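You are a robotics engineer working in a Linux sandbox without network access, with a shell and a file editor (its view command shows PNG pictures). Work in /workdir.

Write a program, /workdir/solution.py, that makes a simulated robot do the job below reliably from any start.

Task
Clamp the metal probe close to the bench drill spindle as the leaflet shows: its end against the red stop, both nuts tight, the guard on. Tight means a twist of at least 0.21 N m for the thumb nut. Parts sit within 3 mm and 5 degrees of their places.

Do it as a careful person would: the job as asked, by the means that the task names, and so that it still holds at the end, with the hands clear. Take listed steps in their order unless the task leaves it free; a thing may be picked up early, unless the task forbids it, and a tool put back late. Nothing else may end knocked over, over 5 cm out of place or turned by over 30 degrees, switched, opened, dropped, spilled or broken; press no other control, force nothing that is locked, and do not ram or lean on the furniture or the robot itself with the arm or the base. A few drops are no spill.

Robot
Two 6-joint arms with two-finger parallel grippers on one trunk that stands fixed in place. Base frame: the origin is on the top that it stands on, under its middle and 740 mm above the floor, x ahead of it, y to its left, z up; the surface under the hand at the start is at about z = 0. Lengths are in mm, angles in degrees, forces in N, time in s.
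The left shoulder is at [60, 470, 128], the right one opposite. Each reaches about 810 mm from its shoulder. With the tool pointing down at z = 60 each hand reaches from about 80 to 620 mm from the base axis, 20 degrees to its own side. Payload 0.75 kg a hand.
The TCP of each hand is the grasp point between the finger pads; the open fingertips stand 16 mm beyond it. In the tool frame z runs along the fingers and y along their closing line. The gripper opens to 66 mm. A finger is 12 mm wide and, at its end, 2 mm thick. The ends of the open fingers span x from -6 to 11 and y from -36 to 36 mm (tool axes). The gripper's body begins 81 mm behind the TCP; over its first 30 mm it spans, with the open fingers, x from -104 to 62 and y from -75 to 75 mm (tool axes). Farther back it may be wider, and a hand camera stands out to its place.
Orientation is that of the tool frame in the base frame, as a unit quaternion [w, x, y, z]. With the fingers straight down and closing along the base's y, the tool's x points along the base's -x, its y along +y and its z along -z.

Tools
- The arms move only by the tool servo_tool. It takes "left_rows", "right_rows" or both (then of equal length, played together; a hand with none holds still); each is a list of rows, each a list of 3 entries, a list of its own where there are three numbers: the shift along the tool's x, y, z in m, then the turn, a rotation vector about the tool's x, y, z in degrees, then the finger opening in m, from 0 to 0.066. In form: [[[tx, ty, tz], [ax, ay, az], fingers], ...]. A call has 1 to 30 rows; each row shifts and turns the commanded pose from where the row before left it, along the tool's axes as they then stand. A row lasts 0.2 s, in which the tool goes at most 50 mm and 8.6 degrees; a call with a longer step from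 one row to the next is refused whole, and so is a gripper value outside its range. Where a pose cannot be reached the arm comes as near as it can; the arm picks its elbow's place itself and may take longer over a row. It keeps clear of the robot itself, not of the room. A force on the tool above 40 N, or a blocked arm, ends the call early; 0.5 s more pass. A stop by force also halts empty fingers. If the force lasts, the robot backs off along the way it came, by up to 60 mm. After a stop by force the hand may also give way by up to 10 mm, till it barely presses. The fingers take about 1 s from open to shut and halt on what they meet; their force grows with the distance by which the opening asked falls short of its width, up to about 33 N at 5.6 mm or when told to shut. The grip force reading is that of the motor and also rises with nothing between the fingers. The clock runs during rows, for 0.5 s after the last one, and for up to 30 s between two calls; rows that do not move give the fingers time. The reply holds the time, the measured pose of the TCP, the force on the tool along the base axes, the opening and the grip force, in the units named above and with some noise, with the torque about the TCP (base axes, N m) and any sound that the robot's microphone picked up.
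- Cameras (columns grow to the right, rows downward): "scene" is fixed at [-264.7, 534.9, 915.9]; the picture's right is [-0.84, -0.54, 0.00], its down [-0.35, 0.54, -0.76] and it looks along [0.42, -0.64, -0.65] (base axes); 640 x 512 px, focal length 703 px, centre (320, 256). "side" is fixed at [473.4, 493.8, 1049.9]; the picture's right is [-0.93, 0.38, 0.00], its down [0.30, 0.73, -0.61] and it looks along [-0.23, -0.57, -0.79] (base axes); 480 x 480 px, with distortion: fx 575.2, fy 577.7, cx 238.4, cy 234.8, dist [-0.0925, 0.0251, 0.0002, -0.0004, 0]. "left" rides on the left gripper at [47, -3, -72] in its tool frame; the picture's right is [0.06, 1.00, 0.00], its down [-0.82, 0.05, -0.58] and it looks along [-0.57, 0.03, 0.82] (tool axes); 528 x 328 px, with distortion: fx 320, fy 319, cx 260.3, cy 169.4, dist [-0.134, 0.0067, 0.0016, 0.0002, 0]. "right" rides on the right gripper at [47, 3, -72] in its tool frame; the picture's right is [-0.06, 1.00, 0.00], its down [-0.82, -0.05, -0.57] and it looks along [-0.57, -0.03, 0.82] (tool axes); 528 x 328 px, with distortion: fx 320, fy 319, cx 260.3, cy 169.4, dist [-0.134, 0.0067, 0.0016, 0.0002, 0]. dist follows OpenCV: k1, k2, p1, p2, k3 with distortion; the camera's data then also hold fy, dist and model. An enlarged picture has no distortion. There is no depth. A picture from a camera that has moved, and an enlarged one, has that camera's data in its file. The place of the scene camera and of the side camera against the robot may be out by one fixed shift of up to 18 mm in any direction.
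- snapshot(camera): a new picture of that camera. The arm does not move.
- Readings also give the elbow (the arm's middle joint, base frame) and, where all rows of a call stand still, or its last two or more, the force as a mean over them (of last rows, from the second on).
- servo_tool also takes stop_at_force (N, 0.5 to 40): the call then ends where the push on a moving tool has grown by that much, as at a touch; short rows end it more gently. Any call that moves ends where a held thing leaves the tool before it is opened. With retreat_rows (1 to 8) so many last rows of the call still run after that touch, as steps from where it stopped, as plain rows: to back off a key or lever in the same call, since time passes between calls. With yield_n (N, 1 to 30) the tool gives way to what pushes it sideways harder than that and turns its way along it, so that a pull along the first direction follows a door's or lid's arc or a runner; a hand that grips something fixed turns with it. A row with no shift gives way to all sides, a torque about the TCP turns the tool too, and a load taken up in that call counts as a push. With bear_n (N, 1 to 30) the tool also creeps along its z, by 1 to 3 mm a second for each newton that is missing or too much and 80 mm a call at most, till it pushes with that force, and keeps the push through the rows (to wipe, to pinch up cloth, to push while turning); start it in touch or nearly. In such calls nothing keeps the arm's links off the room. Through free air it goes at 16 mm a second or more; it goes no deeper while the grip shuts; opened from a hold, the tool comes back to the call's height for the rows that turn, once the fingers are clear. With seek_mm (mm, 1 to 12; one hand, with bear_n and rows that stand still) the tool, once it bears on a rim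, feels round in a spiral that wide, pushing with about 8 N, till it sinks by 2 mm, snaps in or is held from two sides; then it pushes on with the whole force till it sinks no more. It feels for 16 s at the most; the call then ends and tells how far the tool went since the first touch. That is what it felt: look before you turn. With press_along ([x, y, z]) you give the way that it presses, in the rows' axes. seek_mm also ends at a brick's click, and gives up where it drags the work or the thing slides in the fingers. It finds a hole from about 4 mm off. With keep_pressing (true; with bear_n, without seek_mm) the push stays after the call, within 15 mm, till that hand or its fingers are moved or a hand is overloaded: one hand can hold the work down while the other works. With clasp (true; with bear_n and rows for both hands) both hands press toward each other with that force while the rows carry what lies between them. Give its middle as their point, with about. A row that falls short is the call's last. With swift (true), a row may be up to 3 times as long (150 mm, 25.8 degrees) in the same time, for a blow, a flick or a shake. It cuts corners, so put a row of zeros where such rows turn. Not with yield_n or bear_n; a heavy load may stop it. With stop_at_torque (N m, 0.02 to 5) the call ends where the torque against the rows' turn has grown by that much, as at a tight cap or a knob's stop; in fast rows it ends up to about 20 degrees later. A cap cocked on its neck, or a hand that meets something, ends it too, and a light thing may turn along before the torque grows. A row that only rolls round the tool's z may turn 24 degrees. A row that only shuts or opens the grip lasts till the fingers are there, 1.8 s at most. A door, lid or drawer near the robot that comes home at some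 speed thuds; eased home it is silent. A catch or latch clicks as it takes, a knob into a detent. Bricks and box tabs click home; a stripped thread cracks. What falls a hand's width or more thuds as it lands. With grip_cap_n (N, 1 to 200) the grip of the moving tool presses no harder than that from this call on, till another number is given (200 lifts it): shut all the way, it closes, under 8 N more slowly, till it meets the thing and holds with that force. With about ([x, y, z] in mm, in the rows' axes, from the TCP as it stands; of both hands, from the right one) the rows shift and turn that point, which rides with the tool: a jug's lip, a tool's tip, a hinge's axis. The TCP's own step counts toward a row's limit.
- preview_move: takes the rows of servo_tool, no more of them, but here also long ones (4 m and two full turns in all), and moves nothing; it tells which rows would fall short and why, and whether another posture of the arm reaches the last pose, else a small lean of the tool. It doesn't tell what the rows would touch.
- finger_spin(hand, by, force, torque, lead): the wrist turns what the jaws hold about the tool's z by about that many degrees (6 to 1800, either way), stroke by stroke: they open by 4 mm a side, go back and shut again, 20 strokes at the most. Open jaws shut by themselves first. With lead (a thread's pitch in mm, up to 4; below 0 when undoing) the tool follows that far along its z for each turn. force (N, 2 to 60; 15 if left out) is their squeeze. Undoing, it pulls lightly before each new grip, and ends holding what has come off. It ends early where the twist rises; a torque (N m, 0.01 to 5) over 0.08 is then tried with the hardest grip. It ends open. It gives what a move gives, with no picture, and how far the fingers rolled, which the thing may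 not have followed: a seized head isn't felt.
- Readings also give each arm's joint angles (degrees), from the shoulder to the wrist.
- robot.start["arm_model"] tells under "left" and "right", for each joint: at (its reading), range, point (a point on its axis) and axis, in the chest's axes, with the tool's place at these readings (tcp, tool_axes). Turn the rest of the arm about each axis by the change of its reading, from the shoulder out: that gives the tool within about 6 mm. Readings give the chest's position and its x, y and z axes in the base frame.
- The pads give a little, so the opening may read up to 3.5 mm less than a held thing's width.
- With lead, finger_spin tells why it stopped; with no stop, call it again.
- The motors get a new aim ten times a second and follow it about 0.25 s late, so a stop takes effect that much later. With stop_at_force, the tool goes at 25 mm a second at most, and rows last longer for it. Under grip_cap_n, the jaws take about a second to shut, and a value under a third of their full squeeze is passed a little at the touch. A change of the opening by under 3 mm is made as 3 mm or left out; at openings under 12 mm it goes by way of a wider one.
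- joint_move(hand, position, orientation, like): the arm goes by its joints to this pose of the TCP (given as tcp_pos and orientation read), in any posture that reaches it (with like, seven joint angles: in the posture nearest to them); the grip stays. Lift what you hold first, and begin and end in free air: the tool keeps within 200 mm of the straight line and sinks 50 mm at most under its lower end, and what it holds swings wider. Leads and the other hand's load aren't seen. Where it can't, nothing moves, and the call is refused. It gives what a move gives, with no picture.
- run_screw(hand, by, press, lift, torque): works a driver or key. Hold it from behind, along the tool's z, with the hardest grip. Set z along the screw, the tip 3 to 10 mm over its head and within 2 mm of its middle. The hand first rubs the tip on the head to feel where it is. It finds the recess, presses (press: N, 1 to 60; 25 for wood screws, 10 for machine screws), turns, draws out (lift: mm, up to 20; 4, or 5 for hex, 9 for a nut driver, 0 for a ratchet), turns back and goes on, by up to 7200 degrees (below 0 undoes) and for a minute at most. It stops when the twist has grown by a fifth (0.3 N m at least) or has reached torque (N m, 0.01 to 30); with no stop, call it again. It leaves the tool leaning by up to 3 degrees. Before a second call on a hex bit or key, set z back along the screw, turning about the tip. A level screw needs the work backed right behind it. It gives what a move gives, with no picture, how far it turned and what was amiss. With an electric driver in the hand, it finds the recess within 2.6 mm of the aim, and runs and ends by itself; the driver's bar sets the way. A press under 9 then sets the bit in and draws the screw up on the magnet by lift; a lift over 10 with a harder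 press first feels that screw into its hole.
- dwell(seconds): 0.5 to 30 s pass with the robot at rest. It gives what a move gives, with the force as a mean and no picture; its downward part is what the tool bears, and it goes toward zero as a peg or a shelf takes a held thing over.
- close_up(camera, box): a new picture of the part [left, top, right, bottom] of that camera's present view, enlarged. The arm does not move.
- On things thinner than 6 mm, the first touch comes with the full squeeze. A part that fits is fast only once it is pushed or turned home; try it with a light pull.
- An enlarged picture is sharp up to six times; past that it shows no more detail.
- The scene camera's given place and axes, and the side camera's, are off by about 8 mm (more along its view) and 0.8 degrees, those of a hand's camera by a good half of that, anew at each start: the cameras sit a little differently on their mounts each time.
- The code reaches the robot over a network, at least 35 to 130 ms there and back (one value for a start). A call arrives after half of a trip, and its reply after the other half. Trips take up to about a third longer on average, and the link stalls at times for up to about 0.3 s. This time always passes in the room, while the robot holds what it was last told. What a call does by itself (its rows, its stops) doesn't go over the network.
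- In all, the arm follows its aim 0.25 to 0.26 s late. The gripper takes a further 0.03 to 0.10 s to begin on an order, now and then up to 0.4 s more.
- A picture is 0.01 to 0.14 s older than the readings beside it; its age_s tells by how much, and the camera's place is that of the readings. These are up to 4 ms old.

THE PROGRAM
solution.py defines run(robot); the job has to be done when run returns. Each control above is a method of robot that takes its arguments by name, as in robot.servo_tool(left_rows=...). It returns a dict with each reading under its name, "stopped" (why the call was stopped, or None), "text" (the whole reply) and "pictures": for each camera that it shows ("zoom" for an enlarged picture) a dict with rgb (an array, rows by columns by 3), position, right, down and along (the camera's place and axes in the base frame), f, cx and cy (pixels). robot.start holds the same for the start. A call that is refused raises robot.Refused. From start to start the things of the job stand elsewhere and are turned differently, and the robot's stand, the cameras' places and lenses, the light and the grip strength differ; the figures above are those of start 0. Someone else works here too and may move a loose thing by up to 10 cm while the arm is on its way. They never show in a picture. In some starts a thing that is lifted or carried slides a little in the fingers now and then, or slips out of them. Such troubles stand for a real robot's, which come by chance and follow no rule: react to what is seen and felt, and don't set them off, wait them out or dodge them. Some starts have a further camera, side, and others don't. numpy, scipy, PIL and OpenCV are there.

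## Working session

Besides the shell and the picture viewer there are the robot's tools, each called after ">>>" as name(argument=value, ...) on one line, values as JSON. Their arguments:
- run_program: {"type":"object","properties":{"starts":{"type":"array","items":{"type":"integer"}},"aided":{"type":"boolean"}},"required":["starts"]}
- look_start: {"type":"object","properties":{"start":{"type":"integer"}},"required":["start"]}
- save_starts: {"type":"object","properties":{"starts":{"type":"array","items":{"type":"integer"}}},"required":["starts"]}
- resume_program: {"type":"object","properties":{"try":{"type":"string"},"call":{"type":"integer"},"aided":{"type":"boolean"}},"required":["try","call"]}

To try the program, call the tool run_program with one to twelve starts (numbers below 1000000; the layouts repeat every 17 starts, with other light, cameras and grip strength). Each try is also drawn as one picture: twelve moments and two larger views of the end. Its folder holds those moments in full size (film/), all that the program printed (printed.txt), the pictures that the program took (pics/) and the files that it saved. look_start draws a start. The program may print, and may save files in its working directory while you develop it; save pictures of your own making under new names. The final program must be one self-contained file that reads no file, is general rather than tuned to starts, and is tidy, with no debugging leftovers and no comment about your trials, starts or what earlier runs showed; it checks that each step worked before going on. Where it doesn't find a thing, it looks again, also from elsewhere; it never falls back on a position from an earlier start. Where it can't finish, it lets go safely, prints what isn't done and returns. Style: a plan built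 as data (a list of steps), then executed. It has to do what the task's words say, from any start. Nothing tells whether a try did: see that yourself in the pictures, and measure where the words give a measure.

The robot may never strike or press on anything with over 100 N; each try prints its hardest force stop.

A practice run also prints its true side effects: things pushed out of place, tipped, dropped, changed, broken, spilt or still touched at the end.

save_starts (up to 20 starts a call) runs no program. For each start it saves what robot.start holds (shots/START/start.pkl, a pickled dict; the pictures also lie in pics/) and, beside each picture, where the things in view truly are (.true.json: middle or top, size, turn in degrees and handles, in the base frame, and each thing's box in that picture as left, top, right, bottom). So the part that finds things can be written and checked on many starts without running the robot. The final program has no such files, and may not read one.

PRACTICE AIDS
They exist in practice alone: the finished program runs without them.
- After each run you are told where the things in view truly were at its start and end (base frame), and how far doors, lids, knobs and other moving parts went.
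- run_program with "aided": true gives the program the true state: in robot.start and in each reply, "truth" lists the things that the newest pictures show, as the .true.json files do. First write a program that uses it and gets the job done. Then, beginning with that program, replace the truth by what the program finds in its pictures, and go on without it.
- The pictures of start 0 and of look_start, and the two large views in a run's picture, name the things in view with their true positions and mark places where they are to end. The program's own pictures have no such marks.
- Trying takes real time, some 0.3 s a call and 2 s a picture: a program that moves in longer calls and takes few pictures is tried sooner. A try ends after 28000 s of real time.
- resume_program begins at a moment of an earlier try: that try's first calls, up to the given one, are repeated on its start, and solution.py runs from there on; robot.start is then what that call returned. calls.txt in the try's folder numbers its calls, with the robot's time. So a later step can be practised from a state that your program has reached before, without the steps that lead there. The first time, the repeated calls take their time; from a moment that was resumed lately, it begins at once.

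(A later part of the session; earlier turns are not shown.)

```bash
cd /workdir && cat src/40_view.py src/45_find.py
```

```text
# --------------------------------------------------------------------------- seeing


class View:
    """A picture with its lens, its camera's pose, and the bodies that stand in its way."""

    def __init__(self, picture, pose, blockers=()):
        self.picture = picture
        self.rgb = np.asarray(picture['rgb'], np.float32)
        self.smooth = cv2.GaussianBlur(self.rgb, (0, 0), 0.7)
        self.size = np.array(self.rgb.shape[1::-1])
        self.focal = np.array([picture['f'], picture.get('fy', picture['f'])], float)
        self.centre = np.array([picture['cx'], picture['cy']], float) - 0.5
        self.dist = np.array(picture.get('dist', np.zeros(5)), float)
        self.pose = pose
        self.blockers = list(blockers)

    @property
    def eye(self):
        return self.pose[:3, 3]

    def project(self, points):
        """The pixels of points; what lies far outside the picture stays outside."""
        local = (np.asarray(points, float) - self.eye) @ self.pose[:3, :3]
        depth = np.maximum(local[..., 2], 1e-3)
        x, y = local[..., 0] / depth, local[..., 1] / depth
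        r2 = np.minimum(x * x + y * y, 1.8)
        k1, k2, p1, p2, k3 = self.dist
        gain = 1 + r2 * (k1 + r2 * (k2 + r2 * k3))
        bent = np.stack([x * gain + 2 * p1 * x * y + p2 * (r2 + 2 * x * x),
                         y * gain + 2 * p2 * x * y + p1 * (r2 + 2 * y * y)], axis=-1)
        return np.clip(bent, -50, 50) * self.focal + self.centre

    def ground(self, pixels, height):
        """Where the rays through pixels meet the level of this height; rays that rise end far off."""
        bent = (np.asarray(pixels, float) - self.centre) / self.focal
        flat = cv2.undistortPoints(bent.reshape(-1, 1, 2), np.eye(3), self.dist).reshape(bent.shape)
        rays = flat @ self.pose[:3, :2].T + self.pose[:3, 2]
        return self.eye + rays * (height - self.eye[2]) / np.minimum(rays[..., 2:], -0.02)

    def grid(self, step):
        return np.stack(np.meshgrid(*(np.arange(step / 2, n, step) for n in self.size)), axis=-1)

    def colours(self):
        """Masks of the kit's colours, judged against the wood of the bench."""
        r, g, b = np.log(self.smooth + 4).transpose(2, 0, 1)
        warm, red, bright = r - b, r - g, (r + g + b) / 3
        wood = (warm > 0.5) & (warm < 1.3) & (red > 0.17) & (red < 0.5) & (r > 4.2)
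        usual = [np.median(v[wood]) for v in (warm, red, bright)] if wood.mean() > 0.01 else (0.8, 0.27, 4.6)
        warm, red, bright = warm - usual[0], red - usual[1], bright - usual[2]
        return {'black': (bright < -0.85) & (warm < 0.2), 'grey': (warm < -0.4 * usual[0]) & (bright > -0.6),
                'red': red > 0.65, 'yellow': (warm > 0.55) & (red < 0.65)}

    def inside(self, pixels, margin=2.0):
        return np.all((pixels > margin) & (pixels < self.size - 1 - margin), axis=-1)

    def shows(self, points, blockers=()):
        points = np.asarray(points, float)
        return self.inside(self.project(points)) & ~hidden(points, self.eye, [*self.blockers, *blockers], 0.0)

    def sample(self, pixels):
        pixels = np.asarray(pixels, np.float32)
        grid = pixels.reshape(len(pixels), -1, 2)
        colours = cv2.remap(self.smooth, grid, None, cv2.INTER_CUBIC, borderMode=cv2.BORDER_REPLICATE)
        return colours.reshape(*pixels.shape[:-1], 3)


class Edges:
    """The edges that a view shows near those of a shape at a supposed pose."""

    STEP = 0.5
    CHOICES = 4

    def __init__(self, view, shape, pose, reach, blockers=()):
        self.view = view
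        points, along, weight = shape.outline(carry(inv(pose), view.eye))
        keep = view.shows(carry(pose, points), blockers)
        self.points, along, self.weight = points[keep], along[keep], weight[keep]
        if not keep.any():
            return
        placed = carry(pose, self.points)
        self.pixels = view.project(placed)
        self.scale = view.focal[0] / np.linalg.norm(placed - view.eye, axis=1)
        run = view.project(carry(pose, self.points + 0.05 * along)) - self.pixels
        self.weight = self.weight * np.clip(np.linalg.norm(run, axis=1) / (0.03 * self.scale), 0, 1)
        run = unit(run)
        self.normal = run[:, ::-1] * [1, -1]
        span = float(np.clip(reach * np.median(self.scale), 3.0, 70.0))
        offsets = np.arange(-span - 1, span + 1.01, self.STEP)
        rays = self.pixels[:, None] + offsets[None, :, None] * self.normal[:, None]
        profile = sum(view.sample(rays + k * run[:, None]) for k in (-1.5, 0, 1.5)) / 3
        slope = np.linalg.norm(ndimage.gaussian_filter1d(profile, 1.2, axis=1, order=1), axis=2) / self.STEP
        level = ndimage.gaussian_filter1d(profile.mean(axis=2), 8, axis=1)
        contrast = slope / (level + 40) * view.inside(rays, 0.5)
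        middle = slope[:, 1:-1]
        peaks = np.where((middle > slope[:, :-2]) & (middle >= slope[:, 2:]), contrast[:, 1:-1], 0.0)
        near = np.exp(-0.5 * (offsets[1:-1] / span) ** 2)
        best = np.argsort(-peaks * near, axis=1)[:, :self.CHOICES]
        rows = np.arange(len(best))[:, None]
        left, top, right = (slope[rows, best + k] for k in range(3))
        fine = 0.5 * (left - right) / np.minimum(left - 2 * top + right, -1e-6)
        self.offsets = offsets[best + 1] + self.STEP * np.clip(fine, -1, 1)
        strength = np.maximum(peaks[rows, best] - 0.008, 0.0)
        self.strength = strength / (strength + 0.04)

    def position(self, pose):
        """How far across its edge each point has gone at this pose, in pixels."""
        return np.einsum('ij,ij->i', self.view.project(carry(pose, self.points)) - self.pixels, self.normal)

    def match(self, pose, blur):
        """Each point's miss, in pixels, and the trust in it, with so many mm allowed."""
        miss = self.offsets - self.position(pose)[:, None]
        width = np.maximum(blur * self.scale, 0.7)[:, None]
        trust = self.strength * np.exp(-0.5 * (miss / width) ** 2)
        rows, best = np.arange(len(miss)), trust.argmax(axis=1)
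        return miss[rows, best], trust[rows, best] * self.weight


class Fit:
    """A fitted pose, how well the edges bear it out (0 to 1), and what they tell of it."""

    def __init__(self, pose, score=0.0, support=0.0, information=np.zeros((6, 6))):
        self.pose, self.score, self.support, self.information = pose, score, support, information


def fit_shape(shape, views, guess, doubt, reach=4.0, blockers=(), start=None):
    """Fit a shape to the edges in the views. Doubt is that of the guess, along and about its axes."""
    doubt = np.asarray(doubt, float)
    prior = np.diag(doubt ** -2.0) if doubt.ndim == 1 else np.linalg.inv(doubt)
    nudges = [twist(0.01 * v) for v in np.eye(6)]
    pose = guess if start is None else start
    reaches = [reach / 2 ** k for k in range(8) if k == 0 or reach / 2 ** k > 0.35]
    for span in [reach, *reaches]:
        found = [Edges(view, shape, pose, 2 * span, blockers) for view in views]
        found = [edges for edges in found if len(edges.points)]
        if not found:
            return Fit(pose)
        slopes = [np.stack([edges.position(pose @ n) / 0.01 for n in nudges], axis=1) for edges in found]
        for blur in (span, 0.8 * span, 0.6 * span, 0.5 * span):
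            information, pull = np.zeros((6, 6)), np.zeros(6)
            for edges, slope in zip(found, slopes):
                miss, trust = edges.match(pose, blur)
                trust = trust / (1.0 + (edges.scale * max(0.25, blur)) ** 2)
                information += slope.T @ (slope * trust[:, None])
                pull += slope.T @ (miss * trust)
            pose = pose @ twist(np.linalg.solve(information + prior, pull - prior @ untwist(inv(guess) @ pose)))
    support = sum(edges.match(pose, 0.3)[1].sum() for edges in found)
    return Fit(pose, support / max(sum(edges.weight.sum() for edges in found), 1e-9), support, information)


# --------------------------------------------------------------------------- finding things

BENCH = np.array([(-20.0, -620.0), (560.0, 230.0)])  # the corners of the part of the bench that is searched
LYING = [4, 4, 1, 1, 1, 8]  # the doubt in the pose of a thing that lies on the bench, in the bench's axes


def in_axes(doubt, axes):
    """The spread that this doubt along and about other axes has in a thing's own; axes: its pose in those."""
    both = np.kron(np.eye(2), axes[:3, :3])
    return both.T @ np.diag(np.square(doubt)) @ both


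def best_fit(shape, views, guesses, doubt, reach, blockers=()):
    fits = [fit_shape(shape, views, guess, in_axes(doubt, guess), reach, blockers) for guess in guesses]
    return max(fits, key=lambda fit: fit.score * fit.support)


def match_outline(signs, inside, rim):
    """The best score (up to 2) and place of a patch that is of the colour inside and not on its rim."""
    kernel = (inside / max(inside.sum(), 1) - rim / max(rim.sum(), 1)).astype(np.float32)
    scores = cv2.filter2D(signs, -1, kernel, borderType=cv2.BORDER_CONSTANT)
    row, column = np.unravel_index(scores.argmax(), scores.shape)
    return float(scores[row, column]), row, column


def find_plate(view):
    """The plate's fit in a view, with no idea of where it stands."""
    step = 4.0
    xs, ys = (np.arange(low, high, step) for low, high in BENCH.T)
    points = np.stack([*np.meshgrid(xs, ys, indexing='ij'), np.full((len(xs), len(ys)), PLATE_HEIGHT)], axis=-1)
    columns, rows = np.clip(view.project(points).round().astype(int), 0, view.size - 1).transpose(2, 0, 1)
    seen = view.shows(points.reshape(-1, 3)).reshape(rows.shape)
    signs = (seen * np.where(view.colours['grey'][rows, columns], 1, -1)).astype(np.float32)
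    patch = np.stack(np.meshgrid(*[np.arange(-180, 181, step)] * 2, indexing='ij'), axis=-1)
    found = []
    for yaw in range(-90, 90, 3):
        out = (np.abs(patch @ turn(z=yaw)[:2, :2]) - PLATE_HALF).max(axis=-1)
        found.append((*match_outline(signs, out < 0, (out > 0) & (out < 20)), yaw))
    _, i, j, yaw = max(found)
    guesses = [shift(xs[i], ys[j], PLATE_HEIGHT) @ turn(z=yaw + flip) for flip in (0, 180)]
    return max((best_fit(PLATE, [view], guesses, [25, 25, 20, 5, 5, 6], reach) for reach in (12, 6)),
               key=lambda fit: fit.support)


def open_pixels(view, blockers):
    """The mask of the pixels that show the searched part of the bench."""
    points = view.ground(view.grid(4), 1.0)
    free = np.all((points[..., :2] > BENCH[0]) & (points[..., :2] < BENCH[1]), axis=-1)
    free &= ~hidden(points.reshape(-1, 3), view.eye, [*view.blockers, *blockers], 1.0).reshape(free.shape)
    return cv2.resize(free.astype(np.uint8), tuple(view.size), interpolation=cv2.INTER_NEAREST) > 0


def silhouette(view, kind, pose):
    """The outline of a part's coloured body, in pixels."""
    return cv2.convexHull(view.project(carry(pose, kind.painted)).astype(np.float32))[:, 0]


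def poses_for_blob(view, kind, signs, box, centre, level):
    """The poses in which a part of this kind would best fill a blob: score, pose, whether it is the usual."""
    left, top, width, height = box
    out = []
    for number, rest in enumerate(kind.rests):
        rest = shift(z=max(level, kind.level)) @ rest
        middle = carry(rest, kind.painted).mean(axis=0)
        place = view.ground(centre, middle[2])
        spans = np.sort(np.ptp(carry(rest, kind.painted), axis=0)[:2])
        turns = [0] if kind.round and abs(rest[2, 2]) > 0.9 else np.arange(0, 180, min(12, 70 * spans[0] / spans[1]))
        found = []
        for yaw in turns:
            pose = shift(*place) @ turn(z=yaw) @ shift(*-middle) @ rest
            outline = silhouette(view, kind, pose) - centre
            if not 0.25 < width * height / max(np.prod(np.ptp(outline, axis=0)), 1) < 12:
                continue
            half = int(np.abs(outline).max()) + 5
            inside = np.zeros((2 * half + 1,) * 2, np.uint8)
            cv2.fillConvexPoly(inside, np.int32((outline + half) * 16), 1, shift=4)
            inside = cv2.erode(inside, np.ones((2, 2), np.uint8)) if inside.sum() > 150 * 9 else inside
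            rim = cv2.dilate(inside, np.ones((7, 7), np.uint8)) - inside
            x, y = max(left - 8, 0), max(top - 8, 0)
            score, row, column = match_outline(signs[y:top + height + 8, x:left + width + 8], inside, rim)
            found.append((score, shift(*view.ground((x + column, y + row), middle[2]) - place) @ pose))
        if found:
            out.append((*max(found, key=lambda item: item[0]), number == 0))
    return out


def find_parts(view, kinds, blockers, level=0.0):
    """All that look like parts of these kinds, lying on this level, as (merit, kind, pose)."""
    free = open_pixels(view, blockers)
    out = []
    for kind in kinds:
        mask = view.colours[kind.colour] & free
        signs = (free * np.where(mask, 1, -1)).astype(np.float32)
        _, _, boxes, centres = cv2.connectedComponentsWithStats(
            cv2.morphologyEx(mask.astype(np.uint8), cv2.MORPH_CLOSE, np.ones((3, 3), np.uint8)))
        for box, centre in zip(boxes[1:], centres[1:]):
            matches = poses_for_blob(view, kind, signs, box[:4], centre, level) if box[4] > 40 else []
            top = max([match[0] for match in matches], default=0.0)
            options = []
            for likeness, guess, usual in matches:
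                if likeness > max(1.15, top - 0.2):
                    flips = (0,) if kind.round and abs(guess[2, 2]) > 0.9 else (0, 180)
                    fit = best_fit(kind.shape, [view], [spun(guess, kind.middle, a) for a in flips], LYING, 3.0, blockers)
                    options.append((likeness * fit.score * (1.15 if usual else 1.0), kind, fit.pose))
            out += sorted(options, key=lambda option: -option[0])[:1]
    return sorted(out, key=lambda option: -option[0])


def find_leaflet(views, blockers, behind):
    """The pose of the middle of the leaflet's foot, which stands behind this x; or None."""
    feet = []
    for view in views:
        pixels = view.grid(4)
        points = view.ground(pixels, 0.0)
        mask = view.colours['grey'][2::4, 2::4] & (points[..., 0] > behind) & (points[..., 1] < BENCH[1, 1] - 200)
        mask &= ~hidden(points.reshape(-1, 3), view.eye, [*view.blockers, *blockers], 6.0).reshape(mask.shape)
        _, labels, boxes, _ = cv2.connectedComponentsWithStats(
            cv2.morphologyEx(mask.astype(np.uint8), cv2.MORPH_OPEN, np.ones((5, 5), np.uint8)))
        feet += [points[labels == k] for k in range(1, len(boxes)) if boxes[k, 4] > 500]
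    if not feet:
        return None
    feet = np.vstack(feet)
    near = feet[feet[:, 0] < np.percentile(feet[:, 0], 0.5) + 60]
    middle = near.mean(axis=0)
    depth, yaw = max((np.percentile((near - middle) @ turn(z=yaw)[:3, 0], 1), yaw) for yaw in range(-15, 16))
    return shift(*middle) @ turn(z=yaw) @ shift(depth - 4)


def spun(pose, point, angle):
    """The pose turned about the upright through one of its points."""
    centre = carry(pose, point)
    return shift(*centre) @ turn(z=angle) @ shift(*-centre) @ pose
```

```bash
cd /workdir && cat src/50_kin.py src/60_room.py src/70_arm.py
```

```text
# --------------------------------------------------------------------------- arm kinematics

DOWN = turn(y=180)  # fingers down, closing along y, the camera looking along x
ALONG_FOREARM = turn(y=90)


class Chain:
    """The six joints of an arm."""

    GRAVITY = 9.81e-3
    # The links that the joints carry: the joint, the mass in kg, and where it lies in the joint's frame.
    MASSES = ((1, 0.79, (21, 0, 226)), (2, 0.32, (106, 0, 0)), (3, 0.41, (251, 7, 0)),
              (4, 0.12, (47, 0, 10)), (5, 0.84, (100, 0, 18)))
    AXES = (EZ, EY, EY, EX, EY, EX)

    def __init__(self, model, chest):
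        points = np.array(model['point'], float)
        self.shoulder = points[1] + chest
        self.upper = np.linalg.norm(points[3] - points[1])
        self.fore = np.linalg.norm(points[5] - points[3])
        self.hand = np.linalg.norm(np.array(model['tcp']) - points[5])
        rise = (points[3] - points[1])[2] / self.upper
        reach = np.sign((points[3] - points[1])[:2] @ (points[5] - points[1])[:2])
        self.crook = reach * np.degrees(np.arccos(rise)) - model['at'][1]
        self.limits = np.array([model['range'][k] for k in (0, 1, 3, 4, 5, 6)], float)

    def links(self, q):
        """The frame of each joint, and last the tool's."""
        elbow = self.upper * np.array([np.sin(np.radians(self.crook)), 0, np.cos(np.radians(self.crook))])
        steps = (shift(*self.shoulder) @ turn(z=q[0]), turn(y=q[1]), shift(*elbow) @ turn(y=q[2] - 90),
                 turn(x=q[3]), shift(self.fore) @ turn(y=q[4]), turn(x=q[5]), shift(self.hand) @ ALONG_FOREARM)
        return list(itertools.accumulate(steps, np.matmul))

    def joints(self, pose):
        """The joint angles for a pose of the tool, or None where the arm is too short."""
        x, y, z = pose[:3, 3] - self.hand * pose[:3, 2] - self.shoulder
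        out = np.hypot(x, y)
        far = np.hypot(out, z)
        a, b = self.upper, self.fore
        if not abs(a - b) + 50 < far < a + b:
            return None
        upper = np.degrees(np.arctan2(out, z) - np.arccos((a * a + far * far - b * b) / (2 * a * far)))
        bend = np.degrees(np.arccos((far * far - a * a - b * b) / (2 * a * b)))
        q = [np.degrees(np.arctan2(y, x)), upper - self.crook, bend + self.crook]
        m = inv(turn(z=q[0]) @ turn(y=q[1] + q[2] - 90)) @ pose @ inv(ALONG_FOREARM)
        wrist = np.arctan2(m[1, 0], -m[2, 0]), np.arccos(np.clip(m[0, 0], -1, 1)), np.arctan2(m[0, 1], m[0, 2])
        return np.r_[q, np.degrees(wrist)]

    def slack(self, pose):
        """How many degrees the pose keeps from the joints' ends and from a stretched elbow or wrist."""
        q = self.joints(pose)
        if q is None:
            return -90.0
        return min(np.min(q - self.limits[:, 0]), np.min(self.limits[:, 1] - q), q[2] - self.crook - 12, q[4] - 12)

    def torques(self, q):
        """The torque of the arm's own weight on each joint, in N m."""
        links = self.links(q)
        out = np.zeros(6)
        for joint, mass, place in self.MASSES:
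            centre = carry(links[joint], place)
            for k in range(1, joint + 1):
                axis, arm = links[k][:3, :3] @ self.AXES[k], centre - links[k][:3, 3]
                out[k] += mass * self.GRAVITY * (axis[1] * arm[0] - axis[0] * arm[1])
        return out


class Calibration:
    """Where the hand and its camera truly are at given readings, learnt from views of the plate.

    The unknowns are each joint's offset and its flex under weight, the camera's seat, and the plate's place.
    """

    DOUBT = np.array([0.01, 0.6, 0.6, 3, 3, 3, 0.01, 0.05, 0.12, 0.5, 0.5, 0.5,
                      4, 4, 8, 0.4, 0.4, 0.4, 300, 300, 90])
    FLOOR = np.diag(np.array([0.2, 0.2, 0.3, 0.08, 0.08, 0.05]) ** 2)

    def __init__(self, chain, mount):
        self.chain, self.given_mount = chain, mount
        self.values = np.zeros(len(self.DOUBT))
        self.sights = []

    def unpack(self, values=None):
        values = self.values if values is None else values
        return (values[:6], values[6:12], self.given_mount @ twist(values[12:18]),
                shift(*values[18:20], PLATE_HEIGHT) @ turn(z=values[20]))

    @property
    def mount(self):
        return self.unpack()[2]

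    @property
    def plate(self):
        return self.unpack()[3]

    def error(self, q):
        """By how much the true joint angles exceed those read."""
        return self.values[:6] + self.values[6:12] * self.chain.torques(q)

    def true(self, q):
        return self.chain.links(q + self.error(q))[-1]

    def readings(self, pose):
        """The joint readings at which the tool truly has this pose."""
        q = self.chain.joints(pose)
        return q - self.error(q - self.values[:6])

    def add(self, q, camera, fit):
        """Take in a fit of the plate at the readings q, or without readings a fit of the fingers."""
        spread = np.linalg.inv(fit.information + 1e-4 * np.eye(6)) + self.FLOOR
        weight = np.linalg.inv(np.linalg.cholesky(spread))
        torques = None if q is None else self.chain.torques(q)
        self.sights.append((q, torques, inv(fit.pose) @ camera, weight))

    def misses(self, values):
        offsets, flex, mount, plate = self.unpack(values)
        out = []
        for q, torques, seen, weight in self.sights:
            thing = np.eye(4) if q is None else inv(self.chain.links(q + offsets + flex * torques)[-1]) @ plate
            out.append(weight @ untwist(seen @ inv(mount) @ thing))
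        return np.array(out)

    def solve(self, rounds=1):
        for _ in range(rounds):
            misses = self.misses(self.values)
            trust = 1 / np.sqrt(1 + (misses ** 2).sum(axis=1, keepdims=True) / 20)
            slope = np.stack([((self.misses(self.values + step) - misses) * trust).ravel() / 0.01
                              for step in 0.01 * np.eye(len(self.values))], axis=1)
            prior = np.diag(self.DOUBT ** -2.0)
            self.values -= np.linalg.solve(slope.T @ slope + prior,
                                           slope.T @ (misses * trust).ravel() + prior @ self.values)
# --------------------------------------------------------------------------- keeping clear


def gap(bodies, pose, points):
    """How far the points keep from the bodies at this pose, at the least."""
    local = np.c_[carry(inv(pose), points), np.ones(len(points))].T
    return min((planes @ local).max(axis=0).min(initial=np.inf) for planes in bodies)


BODY_PLANES = [hull(points) for points in HAND_BODY]
BODY_CORNERS = np.vstack(HAND_BODY)
FOREARM_PLANES = {joint: [hull(points) for points in bodies] for joint, bodies in FOREARM.items()}


@functools.lru_cache(None)
def finger_planes(opening):
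    return [hull(points) for points in finger_points(opening)]


class Solid:
    """Something that is in the way of the hand and of its camera."""

    def __init__(self, points, bodies, pose):
        self.points, self.bodies, self.pose = points, bodies, pose

    @classmethod
    def of(cls, bodies, pose=np.eye(4), step=10.0):
        return cls(np.vstack([cloud(points, step) for points in bodies]), [hull(points) for points in bodies], pose)


class Part(Solid):
    def __init__(self, kind, pose, merit=0.0, seen_from=None):
        super().__init__(kind.cloud, kind.shape.bodies, pose)
        self.kind, self.merit, self.seen_from, self.mounted = kind, merit, seen_from, False

    @property
    def middle(self):
        return carry(self.pose, self.kind.middle)


class Room:
    """The fixed things by name and the parts, as far as they are known. No hand goes below the floor."""

    def __init__(self):
        self.fixed, self.parts = {}, []
        self.floor = TALLEST

    def solids(self, without):
        return [solid for solid in [*self.fixed.values(), *self.parts] if solid not in without]

    def points(self, *without):
        return np.vstack([carry(solid.pose, solid.points) for solid in self.solids(without)])

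    def bodies(self, *without):
        return [body for solid in self.solids(without) for body in moved(solid.bodies, solid.pose)]


class Space:
    """The room that an arm has, with its fingers so far open and a load of points in them."""

    AMPLE = 12.0
    ARM_DOUBT = 3.0  # the forearm's place is known less well than the hand's

    def __init__(self, chain, points, floor, opening, load=None):
        self.chain, self.points, self.floor = chain, points, floor
        ends = [*finger_points(round(opening)), *([] if load is None else [load])]
        self.end_planes = [hull(points) for points in ends]
        self.end_corners = np.vstack(ends)

    def gaps(self, pose):
        """The slack of the joints, and the room round the arm's body and round its fingers and load."""
        slack = self.chain.slack(pose)
        if slack < 0:
            return np.array([slack, 0.0, 0.0])
        links = self.chain.links(self.chain.joints(pose))
        beside = self.points[np.abs(carry(inv(links[2]), self.points)[:, 1:]).max(axis=1) < 80]
        forearm = min(gap(planes, links[joint], beside) for joint, planes in FOREARM_PLANES.items()) - self.ARM_DOUBT
        near = self.points[np.linalg.norm(self.points - carry(pose, (0, 0, -80)), axis=1) < 200]
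        body = min(gap(BODY_PLANES, pose, near), forearm, carry(pose, BODY_CORNERS)[:, 2].min() - self.floor)
        ends = min(gap(self.end_planes, pose, near), carry(pose, self.end_corners)[:, 2].min() - self.floor)
        return np.array([slack, body, ends])

    def ease(self, poses):
        """How easily the arm works at all these poses: not at all below 0, with no worry at AMPLE."""
        worst = self.AMPLE
        for pose in poses:
            slack, body, ends = self.gaps(pose)
            worst = min(worst, 1.5 * (slack - 3), body - 6, 12 * (ends - 0.5))
            if worst < 0:
                break
        return worst

    def route(self, start, goal):
        """Joint angles from start to goal between which straight moves of the joints are free, or None."""
        def room(q):
            return self.gaps(self.chain.links(q)[-1])

        wanted = np.array([3.0, 22.0, 22.0])
        at_ends = [np.minimum(room(q) - 1.5, wanted) for q in (start, goal)]

        def free(q):
            needs = [least + REACHES.dot(np.abs(q - end)) / 12 for least, end in zip(at_ends, (start, goal))]
            return np.all(room(q) >= np.min([wanted, *needs], axis=0))

        def passable(a, b):
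            shares = np.linspace(0, 1, int(REACHES @ np.abs(b - a) / 15) + 3)[1:-1]
            return all(free(a + share * (b - a)) for share in sorted(shares, key=lambda s: abs(s - 0.5)))

        random = np.random.default_rng(0)
        nodes, known = [start, goal], {}
        for spread in (0, 8, 15, 25, 35, 45):
            tried = start + random.random((6 * spread, 1)) * (goal - start) + random.normal(0, spread, (6 * spread, 6))
            nodes += [q for q in tried if np.all(room(q) >= wanted)][:25]
            costs = np.linalg.norm((np.array(nodes)[:, None] - nodes) * REACHES, axis=2) + 20
            while True:
                for (i, j), ok in known.items():
                    costs[i, j] = costs[j, i] = costs[i, j] * ok
                before = dijkstra(costs, indices=1, return_predecessors=True)[1]
                if before[0] < 0:
                    break
                way = [0]
                while way[-1] != 1:
                    way.append(before[way[-1]])
                for leg in zip(way, way[1:]):
                    if leg not in known:
                        known[leg] = passable(nodes[leg[0]], nodes[leg[1]])
                    if not known[leg]:
                        break
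                else:
                    return [nodes[k] for k in way]
        return None


REACHES = np.array([7.0, 7.0, 6.0, 2.5, 3.5, 1.8])  # about how many mm the hand goes for a degree of each joint


# --------------------------------------------------------------------------- the arm


class Trouble(Exception):
    """A step did not work out."""


def camera_pose(picture):
    return frame(np.transpose([picture['right'], picture['down'], picture['along']]), picture['position'])


class Arm:
    """One arm and its camera. All poses that go in and out are true ones, as far as it is calibrated."""

    FRICTION = np.array([0.14, 0.36, 0.38, 0.17, 0.16, 0.13])  # by how much each moving joint trails its aim
    GAZE = unit((-0.43, 0.0, 0.9))  # the way from the camera to the middle of its free view

    def __init__(self, robot, side, room):
        self.robot, self.side, self.room = robot, side, room
        self.reply = robot.start
        self.chain = Chain(robot.start['arm_model'][side], np.array(robot.start['chest position']))
        self.calibration = Calibration(self.chain, inv(self.read()) @ camera_pose(robot.start['pictures'][side]))
        self.aim = self.read()
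        self.opening = self.width
        self.goal = self.chain.joints(self.aim)
        self.sag, self.drag = np.zeros(6), np.zeros(6)
        self.held, self.in_hand, self.held_width = None, None, 0.0
        self.picture_readings, self.picture_shift = None, np.zeros(3)

    # ----- readings

    def read(self):
        w, *vector = self.reply[f'{self.side}_orientation']
        return frame(Rotation.from_quat([*vector, w]).as_matrix(), self.reply[f'{self.side}_tcp_pos'])

    @property
    def readings(self):
        return self.chain.joints(self.read())

    @property
    def pose(self):
        return self.calibration.true(self.readings)

    @property
    def bound_for(self):
        return self.calibration.true(self.goal)

    @property
    def width(self):
        return self.reply[f'{self.side}_gripper_width']

    @property
    def slipped(self):
        return self.held is not None and self.width < self.held_width - 2

    def space(self, opening=None, without=()):
        load = None if self.held is None else carry(self.in_hand, self.held.kind.shape.points)
        return Space(self.chain, self.room.points(self.held, *without), self.room.floor,
                     self.width if opening is None else opening, load)

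    # ----- moving

    def aims(self, goals):
        """What to command so that the joints come to read these angles, one after the other."""
        out = []
        for q in goals:
            self.drag = np.clip(self.drag + (q - self.goal) / 0.1, -1, 1)
            self.goal = q
            out.append(self.chain.links(q + self.sag + self.drag * self.FRICTION)[-1])
        return out

    def play(self, aims, **options):
        """Command these poses row by row; tell why the arm stopped early, if it did."""
        rows, longest = [], 3 if options.get('swift') else 1
        for aim in aims:
            step = untwist(inv(self.aim) @ aim)
            count = int(max(np.linalg.norm(step[:3]) / 48, np.linalg.norm(step[3:]) / 8.4) / longest) + 1
            for pose in [between(self.aim, aim, (k + 1) / count) for k in range(count)]:
                step, self.aim = untwist(inv(self.aim) @ pose).round(6), pose
                rows.append([(step[:3] / 1000).tolist(), step[3:].tolist(), self.opening / 1000])
        for first in range(0, len(rows), 30):
            self.reply = self.robot.servo_tool(**{f'{self.side}_rows': rows[first:first + 30]}, **options)
            if self.reply['stopped']:
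                log('STOP', self.reply['text'][:400])  #dev
                self.aim, self.goal = self.read(), self.readings
            if self.slipped:
                raise Trouble(f'the {self.held.kind.name} slipped out of the fingers')
            if self.reply['stopped']:
                return self.reply['stopped']
        return None

    def follow(self, poses, **options):
        if any(self.chain.joints(pose) is None for pose in poses):
            raise Trouble('a pose is out of reach')
        return self.play(self.aims([self.calibration.readings(pose) for pose in poses]), **options)

    def line(self, start, end, pace):
        """Poses along a straight line, pace mm apart at most."""
        step = untwist(inv(start) @ end)
        count = int(max(np.linalg.norm(step[:3]), 3 * np.linalg.norm(step[3:])) / pace) + 1
        return [between(start, end, (k + 1) / count) for k in range(count)]

    def glide(self, *ends, pace=8.0, **options):
        """Go on from the last goal along straight lines."""
        poses = [pose for a, b in zip([self.bound_for, *ends], ends) for pose in self.line(a, b, pace)]
        return self.follow(poses + poses[-1:], **options)

    def learn_sag(self, share):
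        """In free air, take a share of what the joints fall short by as their sag."""
        self.sag = np.clip(self.sag + share * (self.goal - self.readings), -1.5, 1.5)

    def travel(self, target):
        """Go to a pose through free air."""
        way = self.space().route(self.chain.joints(self.pose), self.chain.joints(target))
        if way is None:
            raise Trouble('there is no free way for the arm')
        poses = []
        for a, b in zip(way, way[1:]):
            count = int(max(np.linalg.norm((b - a) * REACHES) / 30, np.abs(b - a).max() / 7)) + 2
            shares = np.linspace(0, 1, count + 1)[1:]
            shares = (shares + np.sin(shares * np.pi / 2) ** 2) / 2
            poses += [self.chain.links(a + share * (b - a))[-1] for share in [*shares, 1.0]]
        if self.follow(poses):
            raise Trouble('the arm met something on its way')
        self.learn_sag(0.5)

    def settle(self, target, way, point=TIP, tolerance=0.8):
        """Come to rest at a pose along a way, and come again till a point of the tool is on it."""
        before = shift(*-10 * unit(way)) @ target
        goal = self.calibration.readings(target)
        back = self.calibration.readings(before) - goal
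        back = np.where(np.abs(back) < 0.7, np.copysign(0.7, back), back)
        stopped = self.follow([*self.line(self.bound_for, before, 8), *self.line(before, target, 3.4), target])
        for attempt in range(5):
            miss = carry(self.pose, point) - carry(target, point)
            along = miss @ unit(way)
            across = np.linalg.norm(miss - along * unit(way))
            log('  settle', attempt, miss, round(np.linalg.norm(untwist(inv(target) @ self.pose)[3:]), 2), self.sag)  #dev
            if stopped or np.linalg.norm(miss) > 8:
                raise Trouble('the arm does not get where it should')
            if attempt == 4 or (across < tolerance * (1 + 0.15 * attempt) and abs(along) < 1.6):
                return
            self.learn_sag(0.7)
            stopped = self.play(self.aims([goal + share * back for share in (1, 1, 0.6, 0.3, 0, 0)]))

    def grip(self, opening, **options):
        self.opening = float(np.clip(opening, 0, FULL_OPENING))
        self.play([self.aim], **options)

    # ----- looking

    def view(self, picture):
        camera = camera_pose(picture)
        camera[:3, 3] += self.picture_shift
        self.picture_readings = self.chain.joints(camera @ inv(self.calibration.given_mount))
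        tool = self.calibration.true(self.picture_readings)
        blockers = moved(finger_planes(round(self.width)), tool)
        view = View(picture, tool @ self.calibration.mount, blockers)
        dump(view, tool, self)  #dev
        return view

    def look(self):
        picture = self.robot.snapshot(camera=self.side)['pictures'][self.side]
        self.picture_shift = (self.read() @ self.calibration.given_mount)[:3, 3] - picture['position']
        return self.view(picture)

    def zoom(self, view, points, margin=12):
        """An enlarged picture of where these points lie in a view."""
        pixels = view.project(points)
        low, high = pixels.min(axis=0) - margin, pixels.max(axis=0) + margin
        half = view.size / 2 * np.clip(((high - low) / view.size).max(), 0.2, 1.0)
        middle = np.clip((low + high) / 2, half, view.size - half)
        box = [int(round(v)) for v in (*(middle - half), *(middle + half))]
        return self.view(self.robot.close_up(camera=self.side, box=box)['pictures']['zoom'])

    def viewpoint(self, point, distance, bearing=None, leans=(0, 15, 30)):
        """A free pose from which the camera sees a point, from this bearing if it can; or None."""
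        space, bodies, here = self.space(), self.room.bodies(self.held), self.chain.joints(self.pose)
        options = []
        for yaw, lean, further in itertools.product(range(0, 360, 20), leans, (0, 50, 100)):
            pose = turn(z=yaw) @ turn(y=lean) @ DOWN
            pose = shift(*point - carry(pose, self.calibration.mount[:3, 3] + (distance + further) * self.GAZE)) @ pose
            if self.chain.slack(pose) > 6:
                off = np.linalg.norm((self.chain.joints(pose) - here) * REACHES) / 5 if bearing is None else abs(
                    wrap(yaw - bearing))
                options.append((off + further + 2 * leans.index(lean), pose))
        for _, pose in sorted(options, key=lambda option: option[0]):
            eye = carry(pose, self.calibration.mount[:3, 3])
            if min(space.gaps(pose)[1:]) > 28 and not hidden((point + 45 * EZ)[None], eye, bodies, 5.0)[0]:
                return pose
        return None
```

```bash
cd /workdir && cat src/80_bench.py src/85_choose.py
```

```text
# --------------------------------------------------------------------------- getting to know the bench

LEAFLET = [np.array([(x, y, z) for y in (-330, 300) for x, z in ((0, 0), (135, TALLEST), (150, TALLEST), (15, 0))])]
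ARM_FOOT = [cylinder(0, 0, 104, 0, 9), cylinder(0, 0, 66, 0, 80), cylinder(0, 0, 50, 80, 170)]
NEAR_ARM_FOOT = np.vstack([cylinder(0, 0, 106, 0, 10), cylinder(0, 0, 122, 60, 110), cylinder(0, 0, 76, 110, 180)])
MAST = [cylinder(0, 0, 50, 0, 500)]
PROBE_REST = [corners((-22, -26, z - 8), (22, 2, z + 8)) for z in (-55, 55)] + [corners((-22, -26, -70), (22, -20, 70))]
NEIGHBOURS = [corners((375, 100, 0), (430, 280, 130))]


class Bench:
    """Keeps the room up to date from what the arm's camera sees."""

    CLUTTER = 130.0  # the height to keep above while the parts are not yet known

    def __init__(self, robot):
        self.room = Room()
        self.arm = Arm(robot, 'right', self.room)
        foot = shift(*self.arm.chain.shoulder[:2])
        self.room.fixed['foot'] = Solid(cloud(NEAR_ARM_FOOT, 8), [hull(points) for points in ARM_FOOT], foot)
        self.room.fixed['mast'] = Solid.of(MAST, step=14)

    @property
    def plate(self):
        return self.room.fixed['plate'].pose

    def loose(self, kind=None):
        return [part for part in self.room.parts
                if not part.mounted and part is not self.arm.held and kind in (None, part.kind)]

    def spots(self, part):
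        """Free places on the bench that the arm reaches with ease, the best first."""
        grid = np.array(list(itertools.product(np.arange(120, 440, 20), np.arange(-480, 40, 20), [0.0])))
        free = cKDTree(self.room.points(part) * [1, 1, 0]).query(grid)[0] - np.ptp(part.points, axis=0).max() / 2
        far = np.linalg.norm((grid - self.arm.chain.shoulder)[:, :2], axis=1)
        cost = np.abs(far - 330) + np.linalg.norm(grid - part.middle, axis=1) / 2 - 4 * np.minimum(free, 35)
        out = []
        for k in np.argsort(cost):
            if free[k] > 10 and all(np.linalg.norm(grid[k] - spot) > 35 for spot in out):
                out.append(grid[k])
        return out[:12]

    def missing(self):
        return [kind for kind in KINDS if sum(part.kind is kind for part in self.room.parts) < kind.count]

    # ----- calibration

    def sight_fingers(self):
        """Learn how the camera sits on the hand."""
        arm, calibration = self.arm, self.arm.calibration
        for opening in (25, FULL_OPENING):
            arm.grip(opening)
            shape = finger_shape(arm.width)
            views = [arm.look()]
            views.append(arm.zoom(views[0], carry(arm.pose, shape.edges[:, :3]), 30))
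            views = [View(view.picture, calibration.mount) for view in views]
            starts = [shift(*calibration.mount[:3, :3] @ v) for v in itertools.product((-3, 3), (-3, 3), (-8, 0, 8))]
            fit = max((fit_shape(shape, views, np.eye(4), [8, 8, 8, 0.5, 0.5, 0.5], 4, start=start)
                       for start in [np.eye(4), *starts]), key=lambda fit: fit.support)
            log('fingers', untwist(fit.pose), round(fit.score, 2))  #dev
            if fit.score > 0.6:
                calibration.add(None, calibration.mount, fit)
                calibration.solve(2)

    def sight_plate(self, view, afresh=False):
        """Calibrate the arm further by the plate, if the view shows enough of it."""
        calibration = self.arm.calibration
        if afresh:
            fit = find_plate(view)
        else:
            early = len(calibration.sights) < 7
            doubt, reach = ([10, 10, 10, 3, 3, 3], 8) if early else ([2, 2, 2, 0.7, 0.7, 0.7], 2)
            blockers = self.room.bodies(self.room.fixed['plate'])
            fit = fit_shape(PLATE, [view], self.plate, doubt, reach, blockers)
            log('  plate', untwist(inv(self.plate) @ fit.pose), round(fit.score, 2), round(fit.support))  #dev
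        if fit.score < 0.52 or fit.support < 100:
            return False
        if 'plate' not in self.room.fixed:
            calibration.values[18:] = *fit.pose[:2, 3], heading(fit.pose)
            bodies = [cylinder(*body) for body in DRILL + PINS] + [corners((*-PLATE_HALF, -PLATE_HEIGHT), (*PLATE_HALF, 0))]
            self.room.fixed['plate'] = Solid.of(bodies, step=6)
        calibration.add(self.arm.picture_readings, view.pose, fit)
        calibration.solve(3 if len(calibration.sights) < 7 else 1)
        self.room.fixed['plate'].pose = calibration.plate
        return True

    def look_at(self, point, distance, bearing=None, leans=(0, 15, 30)):
        """A view of a point, or None where the arm cannot get one."""
        pose = self.arm.viewpoint(np.asarray(point, float), distance, bearing, leans)
        if pose is None:
            return None
        self.arm.travel(pose)
        return self.arm.look()

    def find_plate(self):
        ahead = self.arm.chain.shoulder * [1, 1, 0]
        for leans, bearing, reach in itertools.product(((0, 15), (15, 30)), (35, 60, 10, -20), (400, 300, 500)):
            view = self.look_at(ahead + reach * turn(z=bearing)[:3, 0], 450, bearing, leans)
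            if view is not None and self.sight_plate(view, afresh=True):
                return
        raise Trouble("the drill's plate is nowhere to be seen")

    def survey(self):
        self.sight_fingers()
        self.find_plate()
        behind = carry(self.plate, corners((*-PLATE_HALF, 0), (*PLATE_HALF, 0)))[:, 0].max()
        self.room.fixed['leaflet'] = Solid.of(LEAFLET, shift(behind, self.plate[1, 3] - 70), 14)
        self.room.floor = self.CLUTTER
        seen = []
        for bearing, lean in ((20, 0), (-10, -25), (-40, 0), (60, -30), (90, 0), (110, 30), (150, 15), (170, 35)):
            view = self.look_at(carry(self.plate, (-5, -20, 0)), 250, heading(self.plate) + bearing, (lean, lean / 2))
            if view is not None:
                self.sight_plate(view) or self.sight_plate(view, afresh=True)
                seen.append((view, self.arm.picture_readings))
        if len(self.arm.calibration.sights) < 6:
            raise Trouble('the plate shows too poorly to calibrate the arm')
        log('calibration', self.arm.calibration.values)  #dev
        for view, readings in seen:
            view.pose = self.arm.calibration.true(readings) @ self.arm.calibration.mount
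        leaflet = find_leaflet([view for view, _ in seen], self.room.bodies(self.room.fixed['leaflet']), behind)
        if leaflet is not None:
            self.room.fixed['leaflet'].pose = leaflet
        log('leaflet', leaflet is not None and untwist(leaflet))  #dev
        self.room.fixed['neighbours'] = Solid.of(NEIGHBOURS)
        self.search(self.plate[:3, 3], self.missing)
        for probe in self.loose(PROBE):
            self.room.fixed['rest'] = Solid.of(PROBE_REST, probe.pose, 5)
        self.room.floor = 0.0

    # ----- parts

    def search(self, around, wanted):
        """Look the bench over, outward from a point and then from other sides, till nothing is wanted."""
        floor, self.room.floor = self.room.floor, max(self.room.floor, 60.0)
        grid = np.array([(x, y, 0.0) for x, y in itertools.product(*(np.arange(a + 50, b, 50) for a, b in BENCH.T))])
        grid = grid[np.argsort(np.linalg.norm(grid - around, axis=1))]
        fixed = self.room.bodies(*self.room.parts)
        grid = grid[[not hidden(point[None], point + 400 * EZ, fixed, 15.0)[0] for point in grid]]
        for aside in (0, 70, -70):
            left = grid
            while len(left) and wanted():
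                bearing = np.degrees(np.arctan2(*(left[0] - self.arm.chain.shoulder)[1::-1]))
                near = left[np.linalg.norm(left - left[0], axis=1) < 130].mean(axis=0)
                view = self.look_at(near, 320, bearing + aside, (15, 0, 30))
                left = left[1:]
                if view is not None:
                    self.sight_plate(view)
                    self.notice(view)
                    left = left[[not self.in_sight(view, corners(p - (30, 30, 0), p + 30), fixed) for p in left]]
        self.room.floor = floor

    def find_again(self, part):
        """Look for a part that is no longer where it was."""
        self.room.parts = [other for other in self.room.parts if other is not part]
        self.search(part.middle * [1, 1, 0], lambda: part.kind in self.missing())

    @staticmethod
    def in_sight(view, points, blockers):
        return view.shows(points, blockers).all() and np.linalg.norm(points[0] - view.eye) < 480

    def notice(self, view):
        """Bring the loose parts up to date with a view."""
        loose = self.loose()
        kinds = [kind for kind in KINDS if kind in self.missing() or self.loose(kind)]
        found = find_parts(view, kinds, self.room.bodies(*loose, self.room.fixed.get('rest')))
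        found = [Part(kind, pose, merit * min(1.2, (350 / np.linalg.norm(pose[:3, 3] - view.eye)) ** 0.5), view.eye)
                 for merit, kind, pose in found if merit > 0.7]
        log('  found', [(p.kind.name, p.middle.round().tolist(), round(tilt(p.pose)), round(p.merit, 2)) for p in found])  #dev
        for part in loose:
            blockers = self.room.bodies(part, self.room.fixed.get('rest'))
            if (self.in_sight(view, carry(part.pose, part.kind.painted) + 0.5 * EZ, blockers)
                    and not any(new.kind is part.kind and self.overlap(new, part) for new in found)
                    and best_fit(part.kind.shape, [view], [part.pose], LYING, 3.0, blockers).score < 0.35):
                log('  gone', part.kind.name, part.middle)  #dev
                self.room.parts.remove(part)
        for new in found:
            rivals = [part for part in self.loose() if self.overlap(new, part)]
            if all(new.merit > part.merit for part in rivals):
                same = [part for part in rivals if part.kind is new.kind][:1]
                self.room.parts = [part for part in self.room.parts if part in same or part not in rivals]
                if same:
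                    same[0].pose, same[0].merit, same[0].seen_from = new.pose, new.merit, view.eye
                else:
                    self.room.parts.append(new)

    @staticmethod
    def overlap(a, b):
        reach = 60 if a.kind is b.kind is PROBE else 15
        return (np.linalg.norm((a.middle - b.middle)[:2]) < reach
                or gap(a.bodies, a.pose, carry(b.pose, b.points)) < -3)


# --------------------------------------------------------------------------- choosing grasps

STANDOFF = 55.0  # from where the hand looks at a part before it takes it
HOVER = 25.0  # how high over its pin a part arrives


def back(pose, distance):
    return pose @ shift(z=-distance)


def raised(pose, height):
    return shift(z=height) @ pose


class Grasp(NamedTuple):
    """A way to hold a part: the tool's pose in the part's frame.

    A hand that comes askew, turned about the upright, squares the part up as its fingers close.
    """
    tool: np.ndarray
    width: float
    lean: float
    cost: float
    askew: float = 0.0

    @property
    def opening(self):
        return FULL_OPENING if self.askew else min(self.width + 14, FULL_OPENING)

    def sides(self, kind, pose):
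        """The poses of the tool, pointing down more than sideways, with the part at this pose."""
        tools = [pose @ symmetry @ self.tool for symmetry in kind.symmetries]
        return [spun(tool, TIP, self.askew) for tool in tools if tool[2, 2] < -0.62 and abs(tool[2, 1]) < 0.15]


@functools.lru_cache(None)
def grasps(kind):
    """All ways to hold a kind; the lean is toward the side without the camera, from upright."""
    out = []
    for rank, pinch in enumerate(kind.pinches):
        up = kind.rests[0][2, :3]
        up = up if abs(up @ pinch.closing) < 0.5 else np.roll(up, 1)
        for side, lean in itertools.product((1,) if kind.round else (1, -1), range(-180, 180, 5)):
            upright = frame(np.c_[np.cross(side * pinch.closing, up), side * pinch.closing, up], pinch.point)
            tool = upright @ turn(y=lean) @ DOWN @ shift(*pinch.depth * EZ - TIP)
            out.append(Grasp(tool, pinch.width, lean, 6.0 * rank))
    return out


class Chooser:
    """Works out how the hand can take a part and put it down, with room to spare."""

    def __init__(self, bench):
        self.bench, self.arm, self.room = bench, bench.arm, bench.room

    def space(self, grasp, part=None):
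        return Space(self.arm.chain, self.room.points(self.arm.held, part), 0.0, grasp.opening)

    def best_side(self, part, pose, grasp, rises=(40,)):
        """The ease and the tool's pose on the best side of a part at this pose."""
        best = (-np.inf, None)
        tools = sorted(grasp.sides(part.kind, pose), key=lambda tool: -self.arm.chain.slack(tool))
        space = self.space(grasp, part) if tools else None
        for tool in tools:
            ease = space.ease([tool, back(tool, 20), back(tool, STANDOFF), *(raised(tool, rise) for rise in rises)])
            best = max(best, (ease, tool), key=lambda option: option[0])
            if ease >= Space.AMPLE:
                break
        return best

    def place_side(self, step, part, grasp):
        rise = step.rise + HOVER
        return self.best_side(part, self.bench.plate @ step.goal, grasp, (rise / 2, rise))

    def endings(self, step, part):
        """The grasps with which a step can be carried out, each with its ease and its cost, the best first."""
        options = [(self.place_side(step, part, grasp)[0], grasp.cost + abs(grasp.lean - step.lean) / 10, grasp)
                   for grasp in grasps(step.kind)]
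        return sorted((option for option in options if option[0] >= 0), key=lambda option: option[1] - option[0])

    def direct(self, endings, part, pose):
        """The merit of the best of these grasps for a part at this pose, the grasp, and the tool's pose."""
        best = (-np.inf, None, None)
        for place_ease, cost, grasp in endings:
            if place_ease - cost > best[0]:
                ease, tool = self.best_side(part, pose, grasp)
                if ease >= 0 and min(ease, place_ease) - cost > best[0]:
                    best = (min(ease, place_ease) - cost, grasp, tool)
        return best

    def holds(self, part):
        """Every way to take a part up as it lies, with its merit and the tool's pose."""
        out = []
        for askew in (0, -30, 30):
            for grasp in grasps(part.kind):
                if askew and (part.kind.round or not 15 < grasp.width < 30):
                    continue
                grasp = grasp._replace(askew=askew)
                ease, tool = self.best_side(part, part.pose, grasp)
                if ease >= 0:
                    out.append((ease - grasp.cost - abs(askew) / 5 - angle_between(-tool[:3, 2], EZ) / 15, grasp, tool))
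        return out

    def detour(self, endings, parts):
        """A part, a grasp, the tool's pose, and a pose on the bench from where the part is easier to take."""
        holds = sorted(((*hold, part) for part in parts for hold in self.holds(part)), key=lambda hold: -hold[0])
        spots = {part: self.bench.spots(part) for part in parts}

        @functools.lru_cache(None)
        def stations(part, number, least):
            rest = part.kind.rests[number]
            yaws = (0,) if part.kind.round and abs(rest[2, 2]) > 0.9 else sorted(range(-180, 180, 30), key=abs)
            poses = (shift(*spot) @ turn(z=yaw) @ rest @ shift(*-part.kind.middle) for spot in spots[part] for yaw in yaws)
            poses = (raised(pose, -carry(pose, part.kind.shape.points)[:, 2].min()) for pose in poses)
            good = (pose for pose in poses if self.direct(endings[:12], part, pose)[0] >= least)
            return list(itertools.islice(good, 30))

        for least in (4, -4, -np.inf):
            for _, grasp, tool, part in holds:
                straight = grasp._replace(askew=0)
                for number, rest in enumerate(part.kind.rests):
                    for pose in stations(part, number, least) if straight.sides(part.kind, rest) else []:
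                        if self.best_side(part, pose, straight)[0] >= 4:
                            return part, grasp, tool, pose
        return None
```

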